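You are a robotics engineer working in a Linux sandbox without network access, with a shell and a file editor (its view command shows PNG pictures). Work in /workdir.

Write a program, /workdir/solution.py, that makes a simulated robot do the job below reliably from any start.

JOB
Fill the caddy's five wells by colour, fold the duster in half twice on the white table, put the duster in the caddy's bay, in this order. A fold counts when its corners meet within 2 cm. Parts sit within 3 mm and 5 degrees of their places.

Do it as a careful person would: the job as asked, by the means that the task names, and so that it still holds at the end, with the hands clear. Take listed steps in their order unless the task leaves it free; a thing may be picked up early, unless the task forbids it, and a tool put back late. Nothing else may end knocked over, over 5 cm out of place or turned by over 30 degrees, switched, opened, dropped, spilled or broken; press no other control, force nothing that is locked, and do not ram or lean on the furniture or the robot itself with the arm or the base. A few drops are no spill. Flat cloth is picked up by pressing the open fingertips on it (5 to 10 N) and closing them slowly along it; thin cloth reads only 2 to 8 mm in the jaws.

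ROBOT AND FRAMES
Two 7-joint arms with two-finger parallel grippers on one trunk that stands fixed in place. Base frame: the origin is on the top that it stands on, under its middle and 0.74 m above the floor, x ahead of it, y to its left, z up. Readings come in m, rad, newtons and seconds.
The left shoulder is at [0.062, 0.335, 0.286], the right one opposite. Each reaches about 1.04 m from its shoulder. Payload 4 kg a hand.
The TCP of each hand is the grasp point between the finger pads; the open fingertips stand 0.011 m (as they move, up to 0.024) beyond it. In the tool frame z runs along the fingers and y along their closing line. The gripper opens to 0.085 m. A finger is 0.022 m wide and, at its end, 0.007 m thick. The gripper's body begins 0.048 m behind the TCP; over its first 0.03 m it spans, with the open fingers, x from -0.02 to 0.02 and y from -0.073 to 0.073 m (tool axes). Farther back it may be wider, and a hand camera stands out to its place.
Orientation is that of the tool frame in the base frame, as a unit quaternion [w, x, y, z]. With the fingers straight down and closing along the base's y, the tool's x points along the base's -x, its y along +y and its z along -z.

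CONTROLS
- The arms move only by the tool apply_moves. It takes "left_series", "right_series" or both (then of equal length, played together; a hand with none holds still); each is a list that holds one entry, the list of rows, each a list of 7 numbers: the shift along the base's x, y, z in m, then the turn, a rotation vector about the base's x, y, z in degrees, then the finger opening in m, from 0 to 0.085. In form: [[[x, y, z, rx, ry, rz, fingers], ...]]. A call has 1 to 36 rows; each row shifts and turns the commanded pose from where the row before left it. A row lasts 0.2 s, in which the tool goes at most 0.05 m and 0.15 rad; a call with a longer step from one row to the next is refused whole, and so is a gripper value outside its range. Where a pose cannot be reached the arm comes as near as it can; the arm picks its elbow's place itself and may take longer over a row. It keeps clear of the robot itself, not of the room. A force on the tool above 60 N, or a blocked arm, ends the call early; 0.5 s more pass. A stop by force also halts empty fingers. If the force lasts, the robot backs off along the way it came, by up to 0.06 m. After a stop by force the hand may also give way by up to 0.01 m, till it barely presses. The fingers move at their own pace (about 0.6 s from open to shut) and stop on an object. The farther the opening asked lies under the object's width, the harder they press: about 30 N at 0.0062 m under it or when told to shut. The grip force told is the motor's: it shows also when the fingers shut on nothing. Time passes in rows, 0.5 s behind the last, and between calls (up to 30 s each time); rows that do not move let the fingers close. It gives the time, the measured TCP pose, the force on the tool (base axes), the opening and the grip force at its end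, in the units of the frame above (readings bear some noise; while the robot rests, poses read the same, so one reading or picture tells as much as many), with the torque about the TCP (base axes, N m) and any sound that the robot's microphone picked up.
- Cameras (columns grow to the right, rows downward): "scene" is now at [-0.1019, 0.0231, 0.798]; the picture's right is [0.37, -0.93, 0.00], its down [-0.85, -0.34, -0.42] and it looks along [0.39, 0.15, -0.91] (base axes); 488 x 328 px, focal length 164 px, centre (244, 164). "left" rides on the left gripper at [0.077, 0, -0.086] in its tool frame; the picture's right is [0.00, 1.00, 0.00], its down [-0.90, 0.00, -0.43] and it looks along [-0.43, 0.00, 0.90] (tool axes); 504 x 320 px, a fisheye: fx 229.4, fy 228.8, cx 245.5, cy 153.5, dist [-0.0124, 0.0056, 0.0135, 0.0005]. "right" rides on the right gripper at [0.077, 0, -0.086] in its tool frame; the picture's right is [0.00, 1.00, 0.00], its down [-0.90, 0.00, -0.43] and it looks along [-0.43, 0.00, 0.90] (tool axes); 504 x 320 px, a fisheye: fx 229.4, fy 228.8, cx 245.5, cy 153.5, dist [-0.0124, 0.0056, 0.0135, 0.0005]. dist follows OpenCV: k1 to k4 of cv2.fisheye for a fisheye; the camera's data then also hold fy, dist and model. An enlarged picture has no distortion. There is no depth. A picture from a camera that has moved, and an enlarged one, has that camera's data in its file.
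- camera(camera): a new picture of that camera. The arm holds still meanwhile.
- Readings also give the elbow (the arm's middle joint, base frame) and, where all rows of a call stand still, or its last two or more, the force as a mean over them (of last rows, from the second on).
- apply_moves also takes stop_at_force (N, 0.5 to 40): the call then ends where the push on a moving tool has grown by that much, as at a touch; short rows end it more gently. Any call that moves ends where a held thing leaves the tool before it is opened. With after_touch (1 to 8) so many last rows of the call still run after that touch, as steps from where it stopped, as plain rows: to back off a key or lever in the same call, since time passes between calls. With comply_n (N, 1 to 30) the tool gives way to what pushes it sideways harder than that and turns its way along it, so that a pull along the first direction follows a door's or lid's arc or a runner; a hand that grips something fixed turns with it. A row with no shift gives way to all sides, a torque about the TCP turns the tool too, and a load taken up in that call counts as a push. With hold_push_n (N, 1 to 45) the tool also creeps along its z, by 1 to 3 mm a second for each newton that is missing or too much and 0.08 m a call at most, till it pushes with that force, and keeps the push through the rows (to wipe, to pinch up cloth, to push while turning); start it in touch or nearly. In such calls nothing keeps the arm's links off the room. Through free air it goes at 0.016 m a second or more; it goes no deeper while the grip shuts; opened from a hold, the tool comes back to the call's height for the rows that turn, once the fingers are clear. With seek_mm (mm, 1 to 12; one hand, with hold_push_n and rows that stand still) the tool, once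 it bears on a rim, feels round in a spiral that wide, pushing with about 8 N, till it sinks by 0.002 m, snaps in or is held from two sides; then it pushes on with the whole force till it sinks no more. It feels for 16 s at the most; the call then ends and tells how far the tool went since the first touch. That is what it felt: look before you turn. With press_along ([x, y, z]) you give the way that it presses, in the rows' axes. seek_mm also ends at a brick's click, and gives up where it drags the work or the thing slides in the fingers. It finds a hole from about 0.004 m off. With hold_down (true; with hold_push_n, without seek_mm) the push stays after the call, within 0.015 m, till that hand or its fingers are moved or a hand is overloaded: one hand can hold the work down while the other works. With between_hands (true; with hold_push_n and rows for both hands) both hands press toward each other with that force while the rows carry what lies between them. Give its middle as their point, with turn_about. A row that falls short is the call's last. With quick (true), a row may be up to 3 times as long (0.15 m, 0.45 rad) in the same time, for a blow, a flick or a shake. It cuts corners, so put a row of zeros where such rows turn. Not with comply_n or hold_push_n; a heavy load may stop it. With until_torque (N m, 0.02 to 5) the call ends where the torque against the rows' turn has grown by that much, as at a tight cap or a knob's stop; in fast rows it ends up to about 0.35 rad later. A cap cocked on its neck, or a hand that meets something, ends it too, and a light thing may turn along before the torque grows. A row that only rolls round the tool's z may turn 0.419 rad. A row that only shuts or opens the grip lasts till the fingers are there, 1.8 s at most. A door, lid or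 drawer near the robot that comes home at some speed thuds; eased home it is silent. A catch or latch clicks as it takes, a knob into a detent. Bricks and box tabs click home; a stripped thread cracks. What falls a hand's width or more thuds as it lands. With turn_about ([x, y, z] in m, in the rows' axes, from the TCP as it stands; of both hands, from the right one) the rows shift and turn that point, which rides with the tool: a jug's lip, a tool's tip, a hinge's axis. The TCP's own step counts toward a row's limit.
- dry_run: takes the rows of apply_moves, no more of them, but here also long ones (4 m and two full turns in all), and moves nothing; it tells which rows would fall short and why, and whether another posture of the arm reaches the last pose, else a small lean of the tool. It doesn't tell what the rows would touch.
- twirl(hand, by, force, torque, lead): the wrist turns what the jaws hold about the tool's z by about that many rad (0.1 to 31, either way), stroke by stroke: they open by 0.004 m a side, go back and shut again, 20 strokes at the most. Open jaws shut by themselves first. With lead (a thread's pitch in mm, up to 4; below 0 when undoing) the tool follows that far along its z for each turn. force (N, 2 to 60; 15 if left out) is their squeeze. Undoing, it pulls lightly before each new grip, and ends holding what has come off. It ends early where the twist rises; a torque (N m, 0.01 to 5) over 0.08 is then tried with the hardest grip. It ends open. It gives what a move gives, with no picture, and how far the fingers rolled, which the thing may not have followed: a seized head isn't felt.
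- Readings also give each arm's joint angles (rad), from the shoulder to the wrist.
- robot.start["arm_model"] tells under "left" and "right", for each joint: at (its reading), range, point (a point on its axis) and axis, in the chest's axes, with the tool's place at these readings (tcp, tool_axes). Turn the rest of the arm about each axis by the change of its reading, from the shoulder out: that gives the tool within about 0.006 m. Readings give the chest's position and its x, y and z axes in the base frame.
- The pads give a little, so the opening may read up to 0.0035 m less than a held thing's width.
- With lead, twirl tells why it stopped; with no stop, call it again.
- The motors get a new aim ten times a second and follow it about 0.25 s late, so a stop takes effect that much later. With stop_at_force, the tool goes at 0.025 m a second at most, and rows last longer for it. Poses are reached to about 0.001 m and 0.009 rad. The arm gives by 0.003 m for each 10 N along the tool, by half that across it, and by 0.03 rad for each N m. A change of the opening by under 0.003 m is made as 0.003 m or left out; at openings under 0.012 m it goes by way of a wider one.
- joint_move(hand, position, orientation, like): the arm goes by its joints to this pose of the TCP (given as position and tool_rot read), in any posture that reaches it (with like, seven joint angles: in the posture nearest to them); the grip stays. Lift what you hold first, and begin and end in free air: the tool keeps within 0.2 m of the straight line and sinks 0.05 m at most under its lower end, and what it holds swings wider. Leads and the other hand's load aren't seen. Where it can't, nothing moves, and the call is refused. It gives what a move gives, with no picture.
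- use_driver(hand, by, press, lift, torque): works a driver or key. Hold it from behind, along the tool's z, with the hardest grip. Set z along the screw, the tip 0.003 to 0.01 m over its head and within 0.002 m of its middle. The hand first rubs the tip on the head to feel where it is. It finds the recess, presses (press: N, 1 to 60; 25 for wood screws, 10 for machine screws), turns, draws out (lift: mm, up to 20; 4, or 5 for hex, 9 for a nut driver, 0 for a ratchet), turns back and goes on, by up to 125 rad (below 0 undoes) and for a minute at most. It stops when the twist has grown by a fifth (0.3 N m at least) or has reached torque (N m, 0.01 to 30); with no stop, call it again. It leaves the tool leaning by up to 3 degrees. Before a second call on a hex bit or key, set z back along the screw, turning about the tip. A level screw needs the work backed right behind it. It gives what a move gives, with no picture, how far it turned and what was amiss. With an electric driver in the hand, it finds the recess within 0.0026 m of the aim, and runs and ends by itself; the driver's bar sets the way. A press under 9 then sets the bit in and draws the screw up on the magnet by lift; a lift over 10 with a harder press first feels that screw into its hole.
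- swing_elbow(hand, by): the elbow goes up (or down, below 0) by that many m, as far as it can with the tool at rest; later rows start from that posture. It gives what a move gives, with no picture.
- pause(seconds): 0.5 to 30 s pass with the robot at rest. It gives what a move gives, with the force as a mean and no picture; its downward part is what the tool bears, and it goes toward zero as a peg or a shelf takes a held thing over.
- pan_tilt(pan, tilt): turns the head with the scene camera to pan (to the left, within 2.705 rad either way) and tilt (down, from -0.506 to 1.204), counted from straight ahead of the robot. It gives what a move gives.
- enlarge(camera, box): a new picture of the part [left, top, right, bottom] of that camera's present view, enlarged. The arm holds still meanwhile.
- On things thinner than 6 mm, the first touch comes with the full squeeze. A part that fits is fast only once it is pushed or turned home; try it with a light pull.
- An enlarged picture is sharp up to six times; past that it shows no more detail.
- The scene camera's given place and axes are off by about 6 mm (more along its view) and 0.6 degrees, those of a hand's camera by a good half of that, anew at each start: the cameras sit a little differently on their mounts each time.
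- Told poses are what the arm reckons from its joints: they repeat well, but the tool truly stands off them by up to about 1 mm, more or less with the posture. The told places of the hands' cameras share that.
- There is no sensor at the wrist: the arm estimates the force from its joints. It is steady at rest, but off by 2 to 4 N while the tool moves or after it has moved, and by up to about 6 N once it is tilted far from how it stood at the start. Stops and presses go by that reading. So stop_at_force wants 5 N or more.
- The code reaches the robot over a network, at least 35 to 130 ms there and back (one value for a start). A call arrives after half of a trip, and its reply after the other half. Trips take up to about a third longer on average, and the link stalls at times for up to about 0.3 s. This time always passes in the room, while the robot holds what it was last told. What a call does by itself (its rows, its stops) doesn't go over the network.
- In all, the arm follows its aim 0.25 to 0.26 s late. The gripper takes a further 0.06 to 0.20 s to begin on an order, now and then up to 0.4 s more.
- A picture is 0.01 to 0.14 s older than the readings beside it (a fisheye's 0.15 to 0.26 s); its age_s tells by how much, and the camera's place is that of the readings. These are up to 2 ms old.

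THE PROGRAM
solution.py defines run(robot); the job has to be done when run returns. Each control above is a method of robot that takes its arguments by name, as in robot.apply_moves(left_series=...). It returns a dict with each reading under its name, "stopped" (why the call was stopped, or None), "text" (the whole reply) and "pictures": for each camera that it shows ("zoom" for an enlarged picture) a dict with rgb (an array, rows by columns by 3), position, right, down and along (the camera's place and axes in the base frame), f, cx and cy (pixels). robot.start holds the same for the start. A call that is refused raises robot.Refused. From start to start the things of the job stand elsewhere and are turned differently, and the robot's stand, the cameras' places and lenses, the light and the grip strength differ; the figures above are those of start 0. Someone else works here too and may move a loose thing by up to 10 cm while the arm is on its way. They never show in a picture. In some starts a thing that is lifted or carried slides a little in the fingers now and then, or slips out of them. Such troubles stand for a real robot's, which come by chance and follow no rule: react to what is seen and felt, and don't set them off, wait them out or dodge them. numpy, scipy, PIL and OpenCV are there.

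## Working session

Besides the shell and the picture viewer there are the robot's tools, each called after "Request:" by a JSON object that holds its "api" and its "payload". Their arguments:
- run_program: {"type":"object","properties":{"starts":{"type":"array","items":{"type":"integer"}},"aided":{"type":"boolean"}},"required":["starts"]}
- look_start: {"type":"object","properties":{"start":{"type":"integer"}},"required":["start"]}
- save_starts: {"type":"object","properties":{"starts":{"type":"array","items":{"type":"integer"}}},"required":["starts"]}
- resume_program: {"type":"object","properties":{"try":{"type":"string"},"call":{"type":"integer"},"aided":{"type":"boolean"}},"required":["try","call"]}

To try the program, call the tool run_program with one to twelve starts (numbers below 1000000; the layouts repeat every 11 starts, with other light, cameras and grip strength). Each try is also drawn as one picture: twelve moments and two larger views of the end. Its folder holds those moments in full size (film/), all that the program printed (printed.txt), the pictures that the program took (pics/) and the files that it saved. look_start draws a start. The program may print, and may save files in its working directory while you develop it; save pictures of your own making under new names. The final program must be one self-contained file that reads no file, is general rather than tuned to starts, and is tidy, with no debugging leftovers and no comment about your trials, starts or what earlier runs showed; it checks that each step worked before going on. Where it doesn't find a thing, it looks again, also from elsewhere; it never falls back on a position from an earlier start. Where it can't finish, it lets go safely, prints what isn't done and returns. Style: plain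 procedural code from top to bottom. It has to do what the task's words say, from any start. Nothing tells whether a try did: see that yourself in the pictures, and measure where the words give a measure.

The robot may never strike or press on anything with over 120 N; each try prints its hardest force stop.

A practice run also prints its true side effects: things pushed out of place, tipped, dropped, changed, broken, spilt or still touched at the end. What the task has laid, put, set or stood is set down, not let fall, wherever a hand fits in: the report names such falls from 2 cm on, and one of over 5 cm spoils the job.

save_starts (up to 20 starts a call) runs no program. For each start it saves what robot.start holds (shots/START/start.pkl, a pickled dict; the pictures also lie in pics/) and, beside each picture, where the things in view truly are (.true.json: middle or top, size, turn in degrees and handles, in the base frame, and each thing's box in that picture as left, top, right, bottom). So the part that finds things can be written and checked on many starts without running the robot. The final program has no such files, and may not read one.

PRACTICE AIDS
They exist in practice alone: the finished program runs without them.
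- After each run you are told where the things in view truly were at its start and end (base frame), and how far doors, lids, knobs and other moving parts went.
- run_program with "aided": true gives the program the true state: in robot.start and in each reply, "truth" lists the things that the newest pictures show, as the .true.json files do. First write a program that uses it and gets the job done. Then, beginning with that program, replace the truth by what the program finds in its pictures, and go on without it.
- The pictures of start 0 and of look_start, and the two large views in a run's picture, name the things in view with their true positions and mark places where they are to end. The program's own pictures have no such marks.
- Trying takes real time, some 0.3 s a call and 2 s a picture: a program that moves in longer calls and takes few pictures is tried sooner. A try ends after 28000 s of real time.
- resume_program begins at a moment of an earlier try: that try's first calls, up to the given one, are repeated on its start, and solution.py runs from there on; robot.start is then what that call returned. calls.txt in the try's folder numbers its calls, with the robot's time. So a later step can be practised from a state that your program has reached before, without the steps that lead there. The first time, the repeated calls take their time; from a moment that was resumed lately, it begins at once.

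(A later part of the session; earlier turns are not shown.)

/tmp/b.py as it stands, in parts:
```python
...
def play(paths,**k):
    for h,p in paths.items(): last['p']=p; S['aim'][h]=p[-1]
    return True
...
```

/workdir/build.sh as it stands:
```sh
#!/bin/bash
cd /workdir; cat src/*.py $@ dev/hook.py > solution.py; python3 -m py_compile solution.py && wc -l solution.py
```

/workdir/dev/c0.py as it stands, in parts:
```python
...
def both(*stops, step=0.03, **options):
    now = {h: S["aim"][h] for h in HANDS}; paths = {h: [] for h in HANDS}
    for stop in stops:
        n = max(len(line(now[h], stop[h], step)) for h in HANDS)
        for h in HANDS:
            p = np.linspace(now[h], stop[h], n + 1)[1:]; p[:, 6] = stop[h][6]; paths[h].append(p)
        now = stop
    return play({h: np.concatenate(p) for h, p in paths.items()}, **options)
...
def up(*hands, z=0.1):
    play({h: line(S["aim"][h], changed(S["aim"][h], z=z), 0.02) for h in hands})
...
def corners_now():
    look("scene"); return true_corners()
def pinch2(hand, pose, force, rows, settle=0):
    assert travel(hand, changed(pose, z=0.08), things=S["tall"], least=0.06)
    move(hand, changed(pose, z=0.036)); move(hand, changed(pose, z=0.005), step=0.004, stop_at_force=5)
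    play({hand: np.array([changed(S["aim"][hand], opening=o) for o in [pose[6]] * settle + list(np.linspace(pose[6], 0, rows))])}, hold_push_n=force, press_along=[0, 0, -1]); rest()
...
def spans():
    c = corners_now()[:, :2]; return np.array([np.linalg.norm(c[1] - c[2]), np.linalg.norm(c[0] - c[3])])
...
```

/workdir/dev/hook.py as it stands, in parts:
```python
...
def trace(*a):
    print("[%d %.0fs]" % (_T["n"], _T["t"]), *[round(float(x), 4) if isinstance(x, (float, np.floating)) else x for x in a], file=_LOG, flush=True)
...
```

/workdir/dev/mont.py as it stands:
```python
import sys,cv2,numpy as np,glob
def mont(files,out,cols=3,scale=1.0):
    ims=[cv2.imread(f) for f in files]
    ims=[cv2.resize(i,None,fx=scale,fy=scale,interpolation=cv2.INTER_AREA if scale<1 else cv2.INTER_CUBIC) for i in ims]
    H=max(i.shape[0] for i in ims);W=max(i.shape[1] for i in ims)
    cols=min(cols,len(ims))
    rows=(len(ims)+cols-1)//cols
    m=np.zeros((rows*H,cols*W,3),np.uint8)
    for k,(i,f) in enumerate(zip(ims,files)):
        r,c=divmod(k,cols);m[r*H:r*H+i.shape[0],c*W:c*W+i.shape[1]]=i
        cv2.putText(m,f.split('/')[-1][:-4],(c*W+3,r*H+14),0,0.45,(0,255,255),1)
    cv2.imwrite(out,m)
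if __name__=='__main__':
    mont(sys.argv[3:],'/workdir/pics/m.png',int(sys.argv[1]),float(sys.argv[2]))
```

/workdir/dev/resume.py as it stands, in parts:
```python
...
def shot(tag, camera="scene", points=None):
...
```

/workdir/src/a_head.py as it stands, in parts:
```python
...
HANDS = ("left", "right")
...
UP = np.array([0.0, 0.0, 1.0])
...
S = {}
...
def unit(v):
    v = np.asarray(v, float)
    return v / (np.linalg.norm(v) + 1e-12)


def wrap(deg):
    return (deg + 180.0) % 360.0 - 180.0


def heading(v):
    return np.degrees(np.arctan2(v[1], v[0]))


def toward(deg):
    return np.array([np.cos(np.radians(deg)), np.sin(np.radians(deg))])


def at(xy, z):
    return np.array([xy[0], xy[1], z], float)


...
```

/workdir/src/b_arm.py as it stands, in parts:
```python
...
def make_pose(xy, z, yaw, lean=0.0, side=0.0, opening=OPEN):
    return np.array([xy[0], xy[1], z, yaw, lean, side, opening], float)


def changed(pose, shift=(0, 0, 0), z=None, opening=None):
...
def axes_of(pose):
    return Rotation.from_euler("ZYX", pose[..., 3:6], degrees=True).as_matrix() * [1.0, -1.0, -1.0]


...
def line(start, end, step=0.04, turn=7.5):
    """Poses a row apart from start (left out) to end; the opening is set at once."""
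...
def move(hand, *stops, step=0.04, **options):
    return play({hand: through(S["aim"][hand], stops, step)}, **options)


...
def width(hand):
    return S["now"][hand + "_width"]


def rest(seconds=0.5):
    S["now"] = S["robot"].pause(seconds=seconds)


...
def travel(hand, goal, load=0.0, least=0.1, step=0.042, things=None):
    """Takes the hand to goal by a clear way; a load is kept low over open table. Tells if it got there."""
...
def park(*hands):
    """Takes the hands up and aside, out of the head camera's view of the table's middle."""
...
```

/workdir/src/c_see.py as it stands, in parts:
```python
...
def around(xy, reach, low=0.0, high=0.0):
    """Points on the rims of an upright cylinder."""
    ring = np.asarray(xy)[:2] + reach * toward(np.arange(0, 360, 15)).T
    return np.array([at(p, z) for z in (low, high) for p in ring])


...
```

View /workdir/pics/m.png

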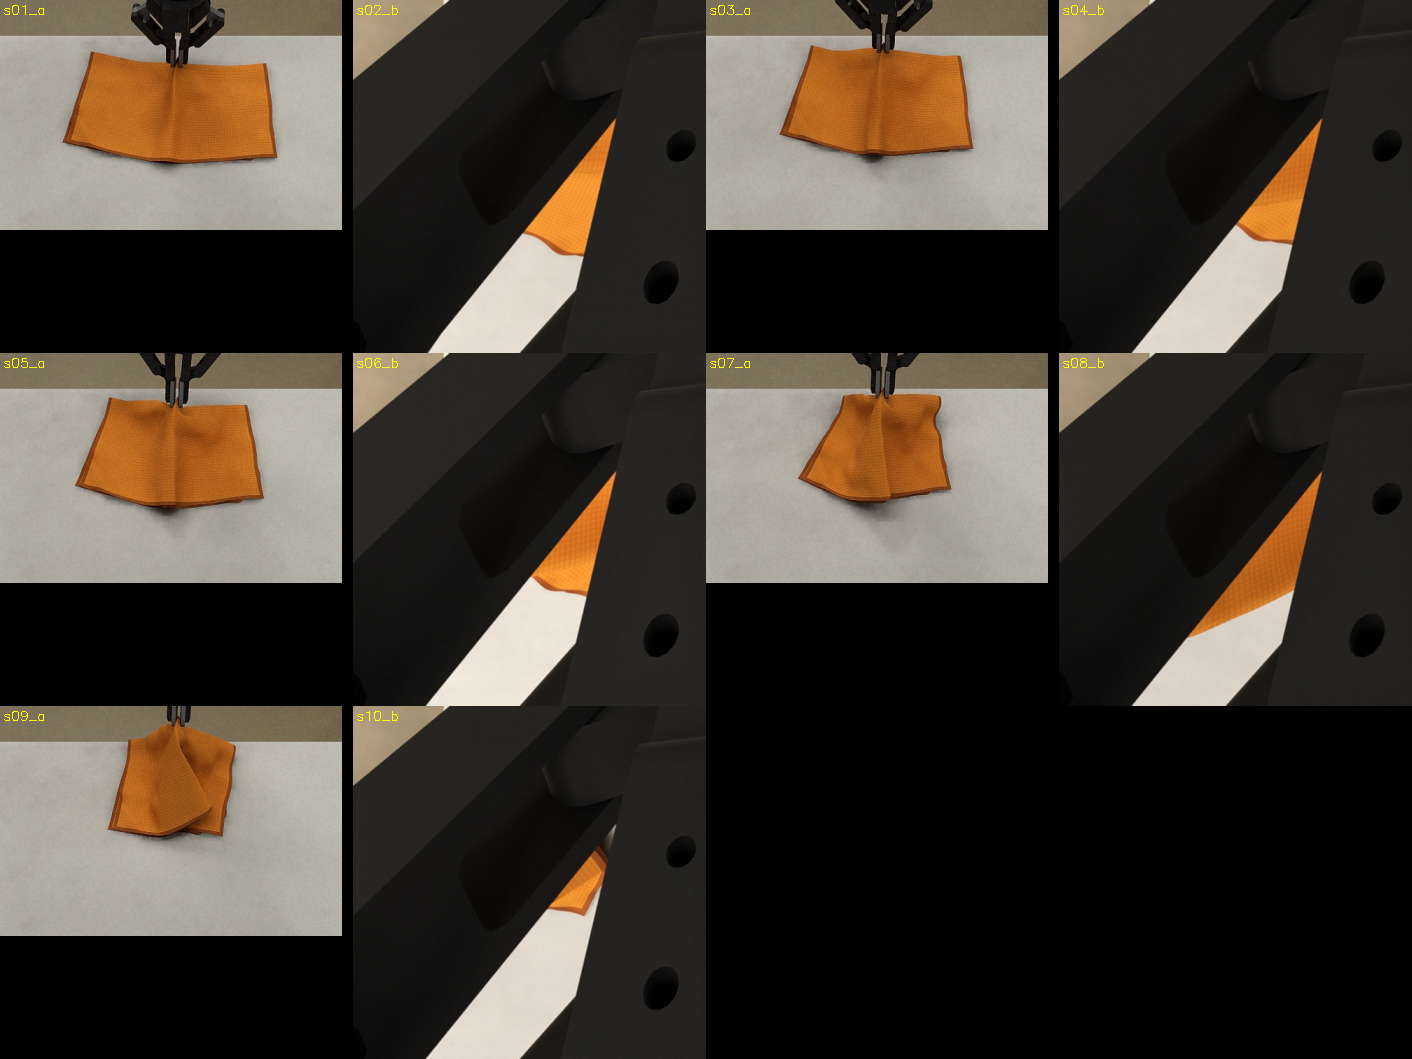

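```bash
cd /workdir && cat >> dev/c0.py <<'EOF'
def tilt_for(pose, way, angle):
    """the pose tilted so that the wrist leads along way"""
    R = Rotation.from_rotvec(np.cross(UP, at(way, 0)) * np.radians(angle)).as_matrix() @ axes_of(pose)
    y, l, s = Rotation.from_matrix(R * [1, -1, -1]).as_euler("ZYX", degrees=True)
    q = pose.copy(); q[3:6] = pose[3] + wrap(y - pose[3]), l, s; return q
def lay2(way, end, tilt=0, length=0.15, step=0.015, zend=0.032, tag="2"):
    base = {h: S["aim"][h].copy() for h in S["holding"]}; mid = np.mean([p[:2] for p in base.values()], axis=0)
    def to(s, z, t=0): return {h: tilt_for(changed(p, end + way * s - mid, z=z), way, t * tilt) for h, p in base.items()}
    def go(*stops):
        now = {h: S["aim"][h] for h in base}; paths = {h: [] for h in base}
        for stop in stops:
            n = max(len(line(now[h], stop[h], step)) for h in base)
            for h in base: paths[h].append(np.linspace(now[h], stop[h], n + 1)[1:])
            now = stop
        return play({h: np.concatenate(p) for h, p in paths.items()})
    top = length + 0.017
    go({h: changed(p, z=0.11) for h, p in base.items()}, {h: changed(p, z=top + 0.03) for h, p in base.items()}); rest(); shot("up" + tag); trace([(S["now"][h + "_force"], width(h)) for h in base])
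    go(to(-0.2, top + 0.025), to(-0.19, top + 0.005), to(-0.13, top - 0.025, 0.2), to(-0.07, top - 0.07, 0.5), to(-0.03, 0.05, 0.9), to(0, zend, 1)); rest(); shot("down" + tag)
    play({h: np.array([changed(S["aim"][h], opening=0.02)] * 2) for h in base})
    play({h: line(S["aim"][h], changed(S["aim"][h], -axes_of(S["aim"][h])[:, 2] * 0.07), 0.015) for h in base}); up(*base, z=0.14); park(*HANDS); shot("flat" + tag, "scene", around(end - way * 0.08, 0.14)); rest()
def air_fold(lift=0.07, inset=0.028, zB=0.032, openB=0.055, tilt=0, leanA=15, leanB=12):
    c = corners_now()[:, :2]; s0 = spans()
    e = unit(c[1] - c[2]); n = np.array([e[1], -e[0]]); m = (c[1] + c[2]) / 2
    pinch2("left", make_pose(m + 0.15 * n, 0.03, heading(n), 10, opening=0.045), 7, 5); trace("A", width("left"), s0 - spans())
    q = changed(S["aim"]["left"], (0, 0, lift)); q[4] = leanA
    move("left", q, step=0.01); rest(); trace("lifted", s0 - spans()); shot("a", "scene", around(m + 0.07 * n, 0.17, 0, 0.05))
    pose = make_pose(q[:2] - n * (0.14 - inset), zB, heading(n) + 180, leanB, opening=openB)
    assert travel("right", changed(pose, (*(-0.04 * n), 0.07)), things=S["tall"]); move("right", pose, step=0.015); rest(); shot("open", "right", around(pose, 0.07, 0, 0.05))
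    play({"right": np.array([changed(pose, opening=o) for o in np.linspace(openB, 0, 6)])}); rest(); trace("B", width("right"), s0 - spans()); shot("b", "right", around(pose, 0.07, 0, 0.05))
    S["holding"] = HANDS
    both({"left": changed(S["aim"]["left"], 0.004 * n, z=0.11), "right": changed(S["aim"]["right"], -0.012 * n, z=0.11)}, step=0.012)
    lay2(e, m + 0.09 * n + 0.1 * e, tilt)
EOF
cat > dev/c1.py <<'EOF'
def experiment():
    air_fold(tilt=0)
EOF
./build.sh dev/resume.py dev/c0.py dev/c1.py
```

```text
1592 solution.py
```

Request:
{"api": "resume_program", "payload": {"try": "019_start4", "call": 285, "aided": true}}

```text
start 4: the program ran to its end; ended at 549 s after 39 calls; force stops 0; side effects: none; picture: runs/034_start4/film.png
truly, at the start (base frame, m): glue stick middle [0.225, -0.04, 0.046], turned -166.0 degrees; oil bottle middle [0.364, 0.069, 0.044], turned -101.0 degrees; nozzle tube middle [0.066, -0.2, 0.031], turned 100.0 degrees; paste bottle middle [0.392, -0.232, 0.035], turned -137.0 degrees; grease pot middle [0.186, 0.043, 0.025], turned 23.0 degrees; duster middle [0.295, 0.25, 0.021], its own corners [[0.33, 0.265, 0.001], [0.254, 0.355, 0.001], [0.351, 0.279, 0.001], [0.233, 0.133, 0.001]], 24% lying open; white table top [0.14, 0.25, 0.0], turned -90.0 degrees; caddy's bay top [0.323, 0.575, 0.004], turned -90.0 degrees; care caddy middle [0.29, 0.575, 0.011], turned 90.0 degrees
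truly, at the end (base frame, m): glue stick middle [0.189, 0.484, 0.05], turned -10.0 degrees; oil bottle middle [0.189, 0.527, 0.048], turned -32.0 degrees; nozzle tube middle [0.189, 0.569, 0.035], turned 159.0 degrees; paste bottle middle [0.188, 0.609, 0.039], turned -48.0 degrees; grease pot middle [0.188, 0.655, 0.029], turned 134.0 degrees; duster middle [0.338, 0.064, 0.007], its own corners [[0.255, 0.008, 0.001], [0.281, 0.014, 0.001], [0.251, 0.007, 0.004], [0.257, 0.014, 0.007]], 25% lying open; white table top [0.14, 0.25, 0.0], turned -90.0 degrees; caddy's bay top [0.325, 0.573, 0.004], turned -90.0 degrees; care caddy middle [0.293, 0.573, 0.011], turned 90.0 degrees
```

```bash
cd /workdir && r=$(ls -d runs/* | tail -1); cut -c1-190 $r/log.txt; python3 dev/mont.py 3 0.7 $r/s[01]*.png
```

```text
[10 483s] A 0.0044 [0.0049 0.004 ]
[13 487s] lifted [0.0459 0.0449]
[14 487s] shot 1 a [[0.315, 0.147, 0.001], [0.314, 0.14, 0.003], [0.292, -0.129, 0.001], [0.304, -0.112, 0.001]] 0.4 0.083
[19 497s] shot 2 open [[0.315, 0.147, 0.001], [0.314, 0.14, 0.003], [0.292, -0.129, 0.001], [0.304, -0.112, 0.001]] 0.41 0.083
[22 516s] B 0.0044 [0.0981 0.0951]
[23 516s] shot 3 b [[0.302, 0.117, 0.001], [0.302, 0.11, 0.003], [0.285, -0.107, 0.001], [0.299, -0.092, 0.001]] 0.34 0.083
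[27 521s] shot 4 up2 [[0.266, 0.023, 0.057], [0.286, 0.041, 0.067], [0.268, -0.004, 0.06], [0.276, 0.012, 0.067]] 0.1 0.209
[27 521s] [([-2.2, 0.4, -0.3], 0.004), ([2.0, 1.3, -2.1], 0.0044)]
[30 528s] shot 5 down2 [[0.257, 0.002, 0.001], [0.282, 0.009, 0.002], [0.253, 0.004, 0.008], [0.259, 0.01, 0.01]] 0.21 0.046
[38 548s] shot 6 flat2 [[0.255, 0.008, 0.001], [0.281, 0.014, 0.001], [0.251, 0.007, 0.004], [0.257, 0.014, 0.007]] 0.25 0.026
[39 549s] END wall 290.9557 cpu 1.461
```

View /workdir/pics/m.png

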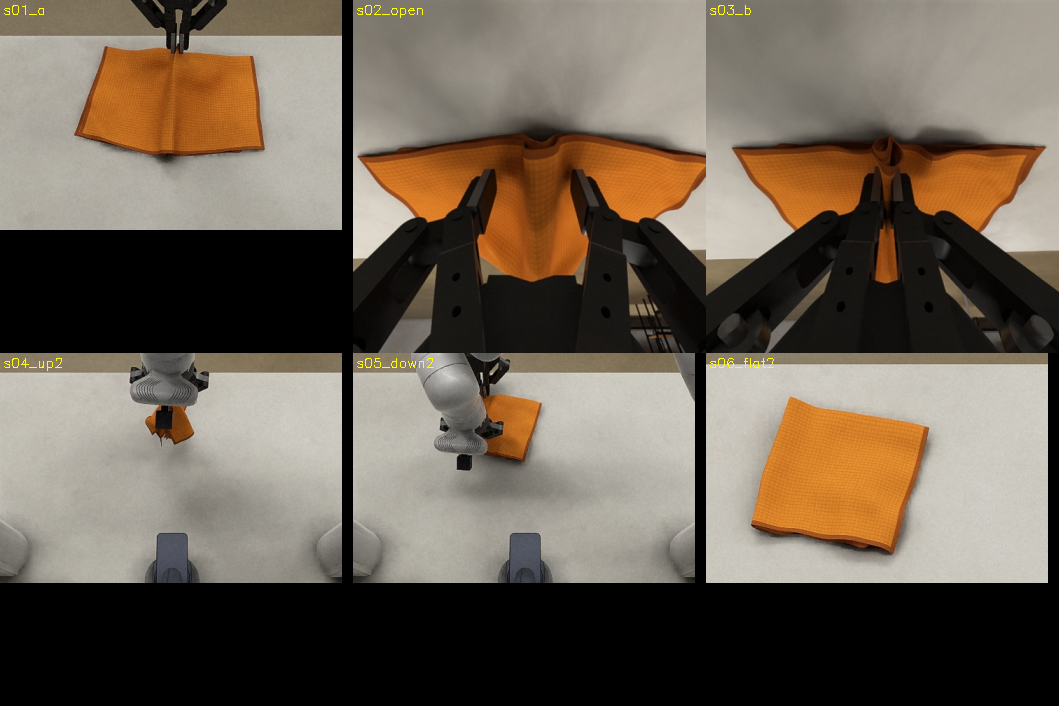

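```bash
cd /workdir && cat >> dev/c0.py <<'EOF'
def air_fold(lift=0.07, inset=0.025, zB=0.044, openB=0.05, tilt=0, slope=18, drop=0.012, slack=0.0):
    c = corners_now()[:, :2]; s0 = spans()
    e = unit(c[1] - c[2]); n = np.array([e[1], -e[0]]); m = (c[1] + c[2]) / 2
    pinch2("left", make_pose(m + 0.15 * n, 0.03, heading(n), 10, opening=0.045), 7, 5); trace("A", width("left"), s0 - spans())
    a = S["aim"]["left"].copy(); q = changed(a, (0, 0, lift)); q[4] = 10 - slope * 0
    move("left", q, step=0.01); rest(); trace("lifted", s0 - spans())
    pose = make_pose(q[:2] - n * (0.14 - inset), zB, heading(n) + 180, 8 + slope, opening=openB)
    assert travel("right", changed(pose, (*(-0.04 * n), 0.07)), things=S["tall"]); move("right", pose, step=0.015); rest(); shot("open", "right", around(pose, 0.07, 0, 0.05))
    play({"right": np.array([changed(pose, opening=o) for o in np.linspace(openB, 0, 4)])}); rest(); trace("B", width("right"), s0 - spans()); shot("b", "right", around(pose, 0.07, 0, 0.05))
    S["holding"] = HANDS
    tip = lambda p: p[:3] + axes_of(p)[:, 2] * 0.016
    span = np.linalg.norm(tip(q) - tip(pose)) - slack
    b = changed(pose, opening=0.0); b[4] = 8; b[:3] += at(tip(q)[:2] - n * span, tip(q)[2] - drop) - tip(b)
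    both({"left": q, "right": b}, step=0.012); rest(); trace([(S["now"][h + "_force"], width(h)) for h in HANDS]); shot("level", "scene", around(m + 0.07 * n, 0.17, 0, 0.05))
    lay2(e, m + 0.09 * n + 0.1 * e, tilt)
EOF
python3 - <<'EOF'
s=open('/workdir/dev/c0.py').read()
s=s.replace("def to(s, z, t=0): return {h: tilt_for(changed(p, end + way * s - mid, z=z), way, t * tilt) for h, p in base.items()}",
"high = max(p[2] for p in base.values())\n    def to(s, z, t=0): return {h: tilt_for(changed(p, (*(end + way * s - mid + way * (p[2] - high) * t), z - high + (high - p[2]) * t)), way, t * tilt) for h, p in base.items()}")
s=s.replace("go({h: changed(p, z=0.11) for h, p in base.items()}, {h: changed(p, z=top + 0.03) for h, p in base.items()})","go({h: changed(p, (0, 0, top + 0.03 - high)) for h, p in base.items()})")
open('/workdir/dev/c0.py','w').write(s)
EOF
cat > dev/c1.py <<'EOF'
def experiment():
    air_fold(tilt=0)
EOF
./build.sh dev/resume.py dev/c0.py dev/c1.py
```

```text
1608 solution.py
```

Request:
{"api": "resume_program", "payload": {"try": "019_start4", "call": 285, "aided": true}}

```text
start 4: the program ran to its end; ended at 540 s after 40 calls; force stops 0; side effects: none; picture: runs/035_start4/film.png
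truly, at the start (base frame, m): glue stick middle [0.225, -0.04, 0.046], turned -166.0 degrees; oil bottle middle [0.364, 0.069, 0.044], turned -101.0 degrees; nozzle tube middle [0.066, -0.2, 0.031], turned 100.0 degrees; paste bottle middle [0.392, -0.232, 0.035], turned -137.0 degrees; grease pot middle [0.186, 0.043, 0.025], turned 23.0 degrees; duster middle [0.295, 0.25, 0.021], its own corners [[0.33, 0.265, 0.001], [0.254, 0.355, 0.001], [0.351, 0.279, 0.001], [0.233, 0.133, 0.001]], 24% lying open; white table top [0.14, 0.25, 0.0], turned -90.0 degrees; caddy's bay top [0.323, 0.575, 0.004], turned -90.0 degrees; care caddy middle [0.29, 0.575, 0.011], turned 90.0 degrees
truly, at the end (base frame, m): glue stick middle [0.189, 0.484, 0.05], turned -10.0 degrees; oil bottle middle [0.189, 0.527, 0.048], turned -32.0 degrees; nozzle tube middle [0.189, 0.569, 0.035], turned 159.0 degrees; paste bottle middle [0.188, 0.609, 0.039], turned -48.0 degrees; grease pot middle [0.188, 0.655, 0.029], turned 134.0 degrees; duster middle [0.339, 0.04, 0.004], its own corners [[0.257, -0.027, 0.001], [0.272, 0.0, 0.001], [0.261, -0.033, 0.012], [0.272, -0.022, 0.003]], 26% lying open; white table top [0.14, 0.25, 0.0], turned -90.0 degrees; caddy's bay top [0.325, 0.573, 0.004], turned -90.0 degrees; care caddy middle [0.293, 0.573, 0.011], turned 90.0 degrees
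```

```bash
cd /workdir && r=$(ls -d runs/* | tail -1); cut -c1-190 $r/log.txt; python3 dev/mont.py 3 0.7 $r/s[01]*.png
```

```text
[10 483s] A 0.0044 [0.0049 0.0039]
[13 487s] lifted [0.0439 0.0439]
[18 497s] shot 1 open [[0.317, 0.147, 0.001], [0.316, 0.14, 0.003], [0.292, -0.13, 0.001], [0.304, -0.113, 0.001]] 0.41 0.082
[21 506s] B 0.0036 [0.0672 0.0651]
[22 506s] shot 2 b [[0.31, 0.132, 0.001], [0.309, 0.125, 0.003], [0.292, -0.123, 0.001], [0.304, -0.107, 0.001]] 0.38 0.082
[24 509s] [([-2.6, -0.3, -0.1], 0.004), ([2.0, 0.8, -1.9], 0.0036)]
[25 509s] shot 3 level [[0.29, 0.114, 0.001], [0.289, 0.107, 0.003], [0.274, -0.103, 0.001], [0.286, -0.086, 0.001]] 0.31 0.089
[28 512s] shot 4 up2 [[0.261, 0.012, 0.026], [0.264, 0.018, 0.037], [0.268, -0.008, 0.031], [0.275, 0.004, 0.038]] 0.07 0.191
[28 512s] [([-2.9, 0.8, -1.0], 0.004), ([3.0, 0.3, -1.3], 0.0036)]
[31 519s] shot 5 down2 [[0.257, -0.027, 0.001], [0.272, 0.0, 0.001], [0.261, -0.032, 0.012], [0.272, -0.022, 0.003]] 0.23 0.04
[39 539s] shot 6 flat2 [[0.257, -0.027, 0.001], [0.272, 0.0, 0.001], [0.261, -0.033, 0.012], [0.272, -0.022, 0.003]] 0.26 0.019
[40 540s] END wall 236.8811 cpu 1.3854
```

View /workdir/pics/m.png

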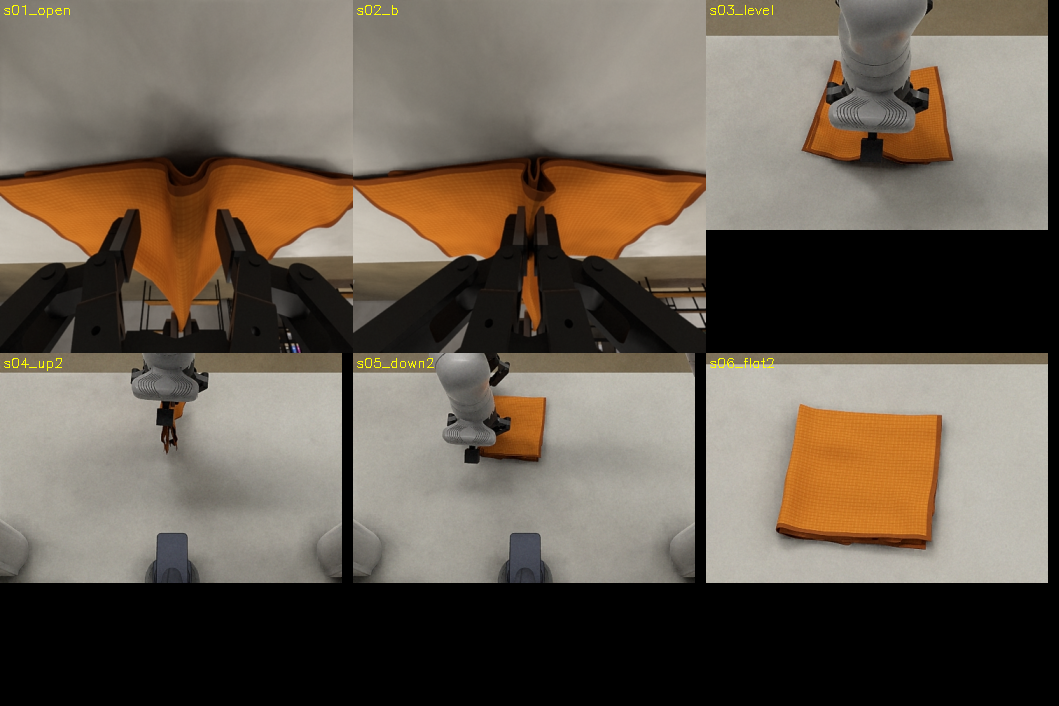

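```bash
cd /workdir && sed -n '26,31p' runs/035_start4/calls.txt | cut -c1-120; tail -15 runs/035_start4/calls.txt | cut -c1-100; cat > dev/c1.py <<'EOF'
def experiment():
    base = {h: S["aim"][h].copy() for h in HANDS}; way = toward(86); high = base["left"][2]; trace(base)
    def to(s, z, t=0): return {h: changed(p, (*(way * s), z - high + (high - p[2]) * t)) for h, p in base.items()}
    both(to(-0.11, 0.195), step=0.015); rest(1.5)
    for s, z in ((-0.11, 0.195), (-0.10, 0.172), (-0.08, 0.162), (-0.06, 0.152), (-0.04, 0.142), (-0.01, 0.127), (0.02, 0.1)):
        both(to(s, z), step=0.012); mid = (base["left"][:2] + base["right"][:2]) / 2 + way * s
        c = corners_now(); c[:, :2] -= mid; trace(s, z, (c * 1000).round().astype(int).tolist())
        shot("t", "right", around(mid + [-0.06, 0], 0.05, 0, 0.06))
EOF
echo "adopt 035_start4" > dev/states.txt; ./build.sh dev/resume.py dev/c0.py dev/c1.py
```

```text
26 40.7 s pause
27 40.8 s enlarge
28 40.9 s enlarge
29 41.0 s enlarge
30 41.1 s enlarge
31 41.2 s enlarge
311 511.0 s apply_moves
312 512.1 s pause
313 512.1 s enlarge
314 518.1 s apply_moves
315 519.2 s pause
316 519.2 s enlarge
317 522.1 s apply_moves
318 523.7 s apply_moves
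319 524.7 s apply_moves
320 527.0 s apply_moves
321 530.9 s joint_move
322 533.2 s apply_moves
323 539.2 s joint_move
324 539.3 s enlarge
325 540.4 s pause
1614 solution.py
```

Request:
{"api": "resume_program", "payload": {"try": "035_start4", "call": 312, "aided": true}}

```text
start 4: the program ran to its end; ended at 526 s after 24 calls; force stops 0; side effects: ck cloth is still touched; picture: runs/036_start4/film.png
truly, at the start (base frame, m): glue stick middle [0.225, -0.04, 0.046], turned -166.0 degrees; oil bottle middle [0.364, 0.069, 0.044], turned -101.0 degrees; nozzle tube middle [0.066, -0.2, 0.031], turned 100.0 degrees; paste bottle middle [0.392, -0.232, 0.035], turned -137.0 degrees; grease pot middle [0.186, 0.043, 0.025], turned 23.0 degrees; duster middle [0.295, 0.25, 0.021], its own corners [[0.33, 0.265, 0.001], [0.254, 0.355, 0.001], [0.351, 0.279, 0.001], [0.233, 0.133, 0.001]], 24% lying open; white table top [0.14, 0.25, 0.0], turned -90.0 degrees; caddy's bay top [0.323, 0.575, 0.004], turned -90.0 degrees; care caddy middle [0.29, 0.575, 0.011], turned 90.0 degrees
truly, at the end (base frame, m): glue stick middle [0.189, 0.484, 0.05], turned -10.0 degrees; oil bottle middle [0.189, 0.527, 0.048], turned -32.0 degrees; nozzle tube middle [0.189, 0.569, 0.035], turned 159.0 degrees; paste bottle middle [0.188, 0.609, 0.039], turned -48.0 degrees; grease pot middle [0.188, 0.655, 0.029], turned 134.0 degrees; duster middle [0.335, -0.013, 0.031], its own corners [[0.253, -0.066, 0.001], [0.267, -0.042, 0.001], [0.256, -0.074, 0.001], [0.271, -0.063, 0.003]], 19% lying open; white table top [0.14, 0.25, 0.0], turned -90.0 degrees; caddy's bay top [0.325, 0.573, 0.004], turned -90.0 degrees
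```

```bash
cd /workdir && r=$(ls -d runs/* | tail -1); cut -c1-190 $r/log.txt | grep -v shot; python3 dev/mont.py 4 0.65 $r/s[01]*.png
```

```text
[1 513s] {'left': array([ 0.4194, -0.004 ,  0.1914, -4.1685, 10.4416, -0.2659,  0.    ]), 'right': array([  0.2997,   0.0038,   0.1852, 175.9748,   8.1448,  -0.0568,   0.    ])}
[5 518s] -0.11 0.195 [[-98, 11, 29], [-96, 18, 40], [-92, -9, 35], [-85, 3, 41]]
[8 520s] -0.1 0.172 [[-99, 11, 6], [-97, 17, 17], [-93, -10, 12], [-86, 3, 18]]
[11 521s] -0.08 0.162 [[-100, 1, 1], [-95, 21, 7], [-93, -9, 2], [-83, -1, 8]]
[14 522s] -0.06 0.152 [[-101, -18, 1], [-94, 13, 1], [-97, -27, 1], [-84, -17, 4]]
[17 523s] -0.04 0.142 [[-103, -39, 1], [-92, -10, 1], [-101, -46, 1], [-86, -36, 3]]
[20 524s] -0.01 0.127 [[-105, -59, 1], [-92, -33, 1], [-103, -66, 1], [-88, -55, 3]]
[23 526s] 0.02 0.1 [[-108, -86, 1], [-94, -62, 1], [-105, -94, 1], [-90, -83, 3]]
[24 526s] END wall 229.8794 cpu 1.023
```

View /workdir/pics/m.png

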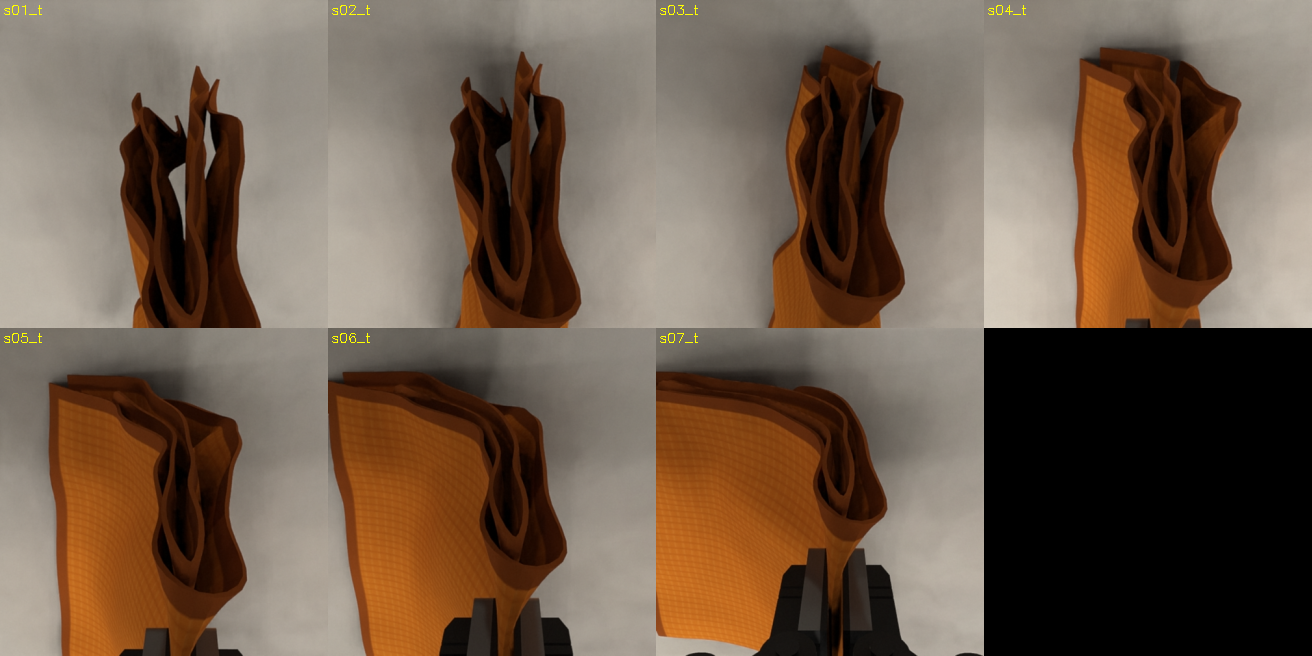

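```bash
cd /workdir && cat > dev/c1.py <<'EOF'
def experiment():
    base = {h: S["aim"][h].copy() for h in HANDS}; way = toward(86); high = base["left"][2]
    def to(s, z, t=0): return {h: tilt_for(changed(p, (*(way * s), z - high)), way, t) for h, p in base.items()}
    def show(s, z):
        mid = (base["left"][:2] + base["right"][:2]) / 2 + way * s
        c = corners_now(); c[:, :2] = (c[:, :2] - mid) @ np.array([[way[1], -way[0]], way]).T; c = c[[2, 3, 0, 1]]
        trace(s, z, "along", ((c[:, 1] - c[0, 1]) * 1000).round(), "across", ((c[:, 0] - c[0, 0]) * 1000).round(), "z", (c[:, 2] * 1000).round())
    both(to(-0.2, 0.195), step=0.025); show(-0.2, 0.195)
    for s, z, t in ((-0.13, 0.145, 10), (-0.07, 0.1, 30), (-0.03, 0.06, 40), (0.0, 0.04, 45), (0.06, 0.04, 45), (0.12, 0.04, 45), (0.06, 0.12, 20), (0.14, 0.12, 20), (0.2, 0.04, 45)):
        both(to(s, z, t), step=0.015); show(s, z)
EOF
./build.sh dev/resume.py dev/c0.py dev/c1.py
```

```text
1616 solution.py
```

Request:
{"api": "resume_program", "payload": {"try": "035_start4", "call": 312, "aided": true}}

```text
start 4: the program ran to its end; ended at 531 s after 21 calls; force stops 0; side effects: ck cloth is still touched; picture: runs/037_start4/film.png
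truly, at the start (base frame, m): glue stick middle [0.225, -0.04, 0.046], turned -166.0 degrees; oil bottle middle [0.364, 0.069, 0.044], turned -101.0 degrees; nozzle tube middle [0.066, -0.2, 0.031], turned 100.0 degrees; paste bottle middle [0.392, -0.232, 0.035], turned -137.0 degrees; grease pot middle [0.186, 0.043, 0.025], turned 23.0 degrees; duster middle [0.295, 0.25, 0.021], its own corners [[0.33, 0.265, 0.001], [0.254, 0.355, 0.001], [0.351, 0.279, 0.001], [0.233, 0.133, 0.001]], 24% lying open; white table top [0.14, 0.25, 0.0], turned -90.0 degrees; caddy's bay top [0.323, 0.575, 0.004], turned -90.0 degrees; care caddy middle [0.29, 0.575, 0.011], turned 90.0 degrees
truly, at the end (base frame, m): glue stick middle [0.189, 0.484, 0.05], turned -10.0 degrees; oil bottle middle [0.189, 0.527, 0.048], turned -32.0 degrees; nozzle tube middle [0.189, 0.569, 0.035], turned 159.0 degrees; paste bottle middle [0.188, 0.609, 0.039], turned -48.0 degrees; grease pot middle [0.188, 0.655, 0.029], turned 134.0 degrees; duster middle [0.343, 0.124, 0.016], its own corners [[0.259, 0.063, 0.001], [0.274, 0.074, 0.001], [0.262, 0.065, 0.013], [0.272, 0.071, 0.006]], 22% lying open; white table top [0.14, 0.25, 0.0], turned -90.0 degrees; caddy's bay top [0.325, 0.573, 0.004], turned -90.0 degrees; care caddy middle [0.293, 0.573, 0.011], turned 90.0 degrees
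```

```bash
cd /workdir && r=$(ls -d runs/* | tail -1); cut -c1-190 $r/log.txt | grep -v shot; grep -h "shot" runs/019_start4/log.txt | cut -c1-170
```

```text
[3 516s] -0.2 0.195 along [ 0. 12. 20. 26.] across [ 0.  6. -6. -5.] z [35. 40. 28. 40.]
[5 517s] -0.13 0.145 along [ 0. 13. 11. 38.] across [ 0. 15. -1.  5.] z [1. 3. 1. 1.]
[7 519s] -0.07 0.1 along [ 0. 15. 13. 40.] across [ 0. 15. -2.  9.] z [1. 3. 1. 1.]
[9 520s] -0.03 0.06 along [ 0. 13. 12. 34.] across [ 0. 15. -2. 12.] z [1. 3. 1. 1.]
[11 522s] 0.0 0.04 along [ 0.  7. -1. 12.] across [ 0. 12. -2. 13.] z [11.  4.  1.  1.]
[13 523s] 0.06 0.04 along [ 0.  6. -2.  9.] across [ 0. 11. -3. 11.] z [13.  6.  1.  1.]
[15 525s] 0.12 0.04 along [ 0.  6. -2.  9.] across [ 0. 10. -4. 11.] z [13.  6.  1.  1.]
[17 527s] 0.06 0.12 along [ 0.  9. -0. 13.] across [ 0.  9. -4. 10.] z [13.  5.  1.  1.]
[19 529s] 0.14 0.12 along [ 0.  9. -0. 13.] across [ 0.  9. -3. 10.] z [13.  5.  1.  1.]
[20 531s] NOTE ['right hand out of reach, approached as far as the arm can: row 5 (row 5: joint 6 at its end (1 is at the shoulder); short by 0.006 m and 0.035 rad)']
[21 531s] 0.2 0.04 along [ 0.  7. -2. 10.] across [ 0. 10. -3. 11.] z [13.  5.  1.  1.]
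[21 531s] END wall 100.8703 cpu 0.7952
[264 406s] shot 1 ironed [[0.463, 0.15, 0.002], [0.157, 0.157, 0.001], [0.137, -0.152, 0.001], [0.439, -0.148, 0.01]] 0.99 0.011
[277 442s] shot 2 up [[0.32, 0.157, 0.036], [0.302, 0.155, 0.038], [0.284, -0.158, 0.032], [0.303, -0.141, 0.041]] 0.09 0.191
[280 449s] shot 3 down [[0.284, 0.17, 0.001], [0.281, 0.164, 0.004], [0.259, -0.151, 0.001], [0.275, -0.134, 0.001]] 0.5 0.022
[287 464s] shot 4 flat [[0.284, 0.17, 0.001], [0.281, 0.164, 0.004], [0.259, -0.151, 0.001], [0.275, -0.134, 0.001]] 0.51 0.015
[301 497s] shot 5 up2 [[0.277, 0.013, 0.027], [0.278, 0.019, 0.036], [0.271, -0.005, 0.033], [0.284, 0.01, 0.041]] 0.07 0.189
[304 504s] shot 6 down2 [[0.28, -0.027, 0.002], [0.278, -0.015, 0.001], [0.269, -0.03, 0.001], [0.288, -0.016, 0.004]] 0.25 0.024
[311 523s] shot 7 flat2 [[0.28, -0.027, 0.002], [0.278, -0.015, 0.001], [0.269, -0.03, 0.001], [0.288, -0.016, 0.004]] 0.26 0.027
```

```bash
cd /workdir && ls runs/01[1-8]*/s*.png | sed 's/runs\///' | tr '\n' ' '; for r in 013 014 015 016; do sed -n '/^def experiment/,/practice only/p' runs/${r}_start4/solution.py | head -40; done
```

```text
013_start4/s01_start.png 013_start4/s02_top.png 013_start4/s03_inhand.png 013_start4/s04_hang.png 013_start4/s05_side.png 013_start4/s06_laid.png 013_start4/s07_top.png 013_start4/s08_topz.png 014_start4/s01_start.png 014_start4/s02_top.png 014_start4/s03_shut.png 014_start4/s04_inhand.png 014_start4/s05_hang.png 014_start4/s06_side.png 014_start4/s07_laid.png 014_start4/s08_top.png 014_start4/s09_topz.png 015_start4/s01_start.png 015_start4/s02_got.png 015_start4/s03_up.png 015_start4/s04_up.png 015_start4/s05_up.png 015_start4/s06_up.png 015_start4/s07_down.png 015_start4/s08_flat.png 016_start4/s01_start.png 016_start4/s02_got.png 016_start4/s03_up.png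 016_start4/s04_down.png 016_start4/s05_open.png 016_start4/s06_flat.png 017_start4/s01_smooth.png 017_start4/s02_up.png 017_start4/s03_down.png 017_start4/s04_open.png 017_start4/s05_flat.png 018_start4/s01_a.png 018_start4/s02_b.png 018_start4/s03_wait.png 018_start4/s04_c.png 018_start4/s05_d.png def experiment():
    near = S["near"]; far = other(near); s = 1 if near == "left" else -1
    S["heap"] = np.zeros((0, 4))
    shot("start"); c = true_corners(); mid = np.array(_T["truth"]["duster"]["centre"])
    view(far, mid, 0.25, 5, (0, 30, -30)); shot("top", far, around(mid, 0.14))
    k = 3; d = unit((mid - c[k])[:2])
    pinch(far, c[k][:2] + 0.02 * d, heading(d) + 90)
    now = S["aim"][far]
    move(far, changed(now, z=0.06)); shot("inhand", far)
    up = leaned(far, (0.27, 0.0), 0.45, now[3])
    move(far, changed(now, z=0.2), up); rest(1); shot("hang"); 
    p = wound(near, make_pose((0.33, 0.3 * s), 0.2, -90 * s, -30))
    if travel(near, p, things=S["tall"]): rest(); shot("side", near)
    park(near)
    move(far, leaned(far, (0.27, 0.12 * s), 0.44, now[3]), leaned(far, (0.27, 0.12 * s), 0.38, now[3]), leaned(far, (0.27, -0.2 * s), 0.05, now[3]), step=0.03)
    rest(); shot("laid")
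    mid = np.array(_T["truth"]["duster"]["centre"]); c = true_corners()
    p = wound(near, make_pose((0.27, 0.16 * s), 0.2, -90 * s, -10))
    if travel(near, p, things=S["tall"]): rest(); shot("top", near); shot("topz", near, around(mid, 0.15))


# ---- practice only
def experiment():
    near = S["near"]; far = other(near); s = 1 if near == "left" else -1
    S["heap"] = np.zeros((0, 4))
    shot("start"); c = true_corners(); mid = np.array(_T["truth"]["duster"]["centre"])
    view(far, mid, 0.25, 5, (0, 30, -30)); shot("top", far, around(mid, 0.14))
    for depth, turn in ((0.025, 0), (0.035, 0), (0.035, 90)):
        c = true_corners()
        k = 3; d = unit((mid - c[k])[:2])
        pinch(far, c[k][:2] + depth * d, heading(d) + turn)
        now = S["aim"][far]
        shot("shut", far, around(now, 0.05, 0, 0.03))
        move(far, changed(now, z=0.06), step=0.01); shot("inhand", far, around(now, 0.05, 0, 0.06)); trace(width(far))
        if width(far) > 0.001: break
    up = leaned(far, (0.27, 0.0), 0.45, now[3])
    move(far, changed(now, z=0.2), up); rest(1); shot("hang"); 
    p = wound(near, make_pose((0.33, 0.3 * s), 0.2, -90 * s, -30))
    if travel(near, p, things=S["tall"]): rest(); shot("side", near)
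    park(near)
    move(far, leaned(far, (0.27, 0.12 * s), 0.44, now[3]), leaned(far, (0.27, 0.12 * s), 0.38, now[3]), leaned(far, (0.27, -0.2 * s), 0.05, now[3]), step=0.03)
    rest(); shot("laid")
    mid = np.array(_T["truth"]["duster"]["centre"]); c = true_corners()
    p = wound(near, make_pose((0.27, 0.16 * s), 0.2, -90 * s, -10))
    if travel(near, p, things=S["tall"]): rest(); shot("top", near); shot("topz", near, around(mid, 0.15))


# ---- practice only
def experiment():
    shot("start"); c = true_corners()
    pinch("left", c[0][:2] + [0.011, -0.028], 90)
    now = S["aim"]["left"]
    move("left", changed(now, z=0.06), step=0.01); trace(width("left"), S["aim"]); shot("got")
    both({h: changed(S["aim"][h], z=0.2) for h in HANDS}, pair(0.27, 0.12, 0.36, -45))
    rest(); shot("up"); trace(S["now"]["left_force"], S["now"]["right_force"])
    for half in (0.125, 0.13, 0.135):
        both(pair(0.27, half, 0.36, -45)); rest(); shot("up"); trace(half, S["now"]["left_force"], S["now"]["right_force"], width("left"), width("right"))
    both(pair(0.2, 0.128, 0.36, -45, 10), pair(0.18, 0.128, 0.30, -45, 10), pair(0.37, 0.128, 0.07, -45), pair(0.43, 0.128, 0.03, -45))
    rest(); shot("down")
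    both(pair(0.43, 0.128, 0.03, -45, 0, 0.03), pair(0.43, 0.128, 0.15, -45, 0, 0.03))
    park(*HANDS); shot("flat")


# ---- practice only
def experiment():
    shot("start"); c = true_corners()[:, :2]
    a, b = c[1], c[2]; e = unit(a - b); n = np.array([e[1], -e[0]])
    pinch("left", a + 0.02 * (n - e), heading(n - e))
    pinch("right", b + 0.02 * (n + e), heading(n + e))
    base = {h: S["aim"][h].copy() for h in HANDS}; mid = (base["left"][:2] + base["right"][:2]) / 2; turn = 90 - heading(e)
    trace(base, turn)
    both(shifted(base, np.zeros(2), 0.06), step=0.01); shot("got")
    to = lambda x, z: shifted(base, np.array([x, 0]) - mid, z, turn, mid)
    both(to(0.3, 0.25), to(0.42, 0.37)); rest(); shot("up"); trace(S["now"]["left_force"], S["now"]["right_force"], width("left"), width("right"))
    both(to(0.5, 0.37), to(0.5, 0.33), to(0.42, 0.2), to(0.33, 0.09), to(0.25, 0.05), to(0.17, 0.04), step=0.025); rest(); shot("down")
    unpinch("left"); unpinch("right"); shot("open")
    up(*HANDS); park(*HANDS); shot("flat"); rest()


# ---- practice only
```

```bash
cd /workdir && python3 dev/mont.py 5 0.56 runs/01[2-6]_start4/s*.png
```

```text
(no output)
```

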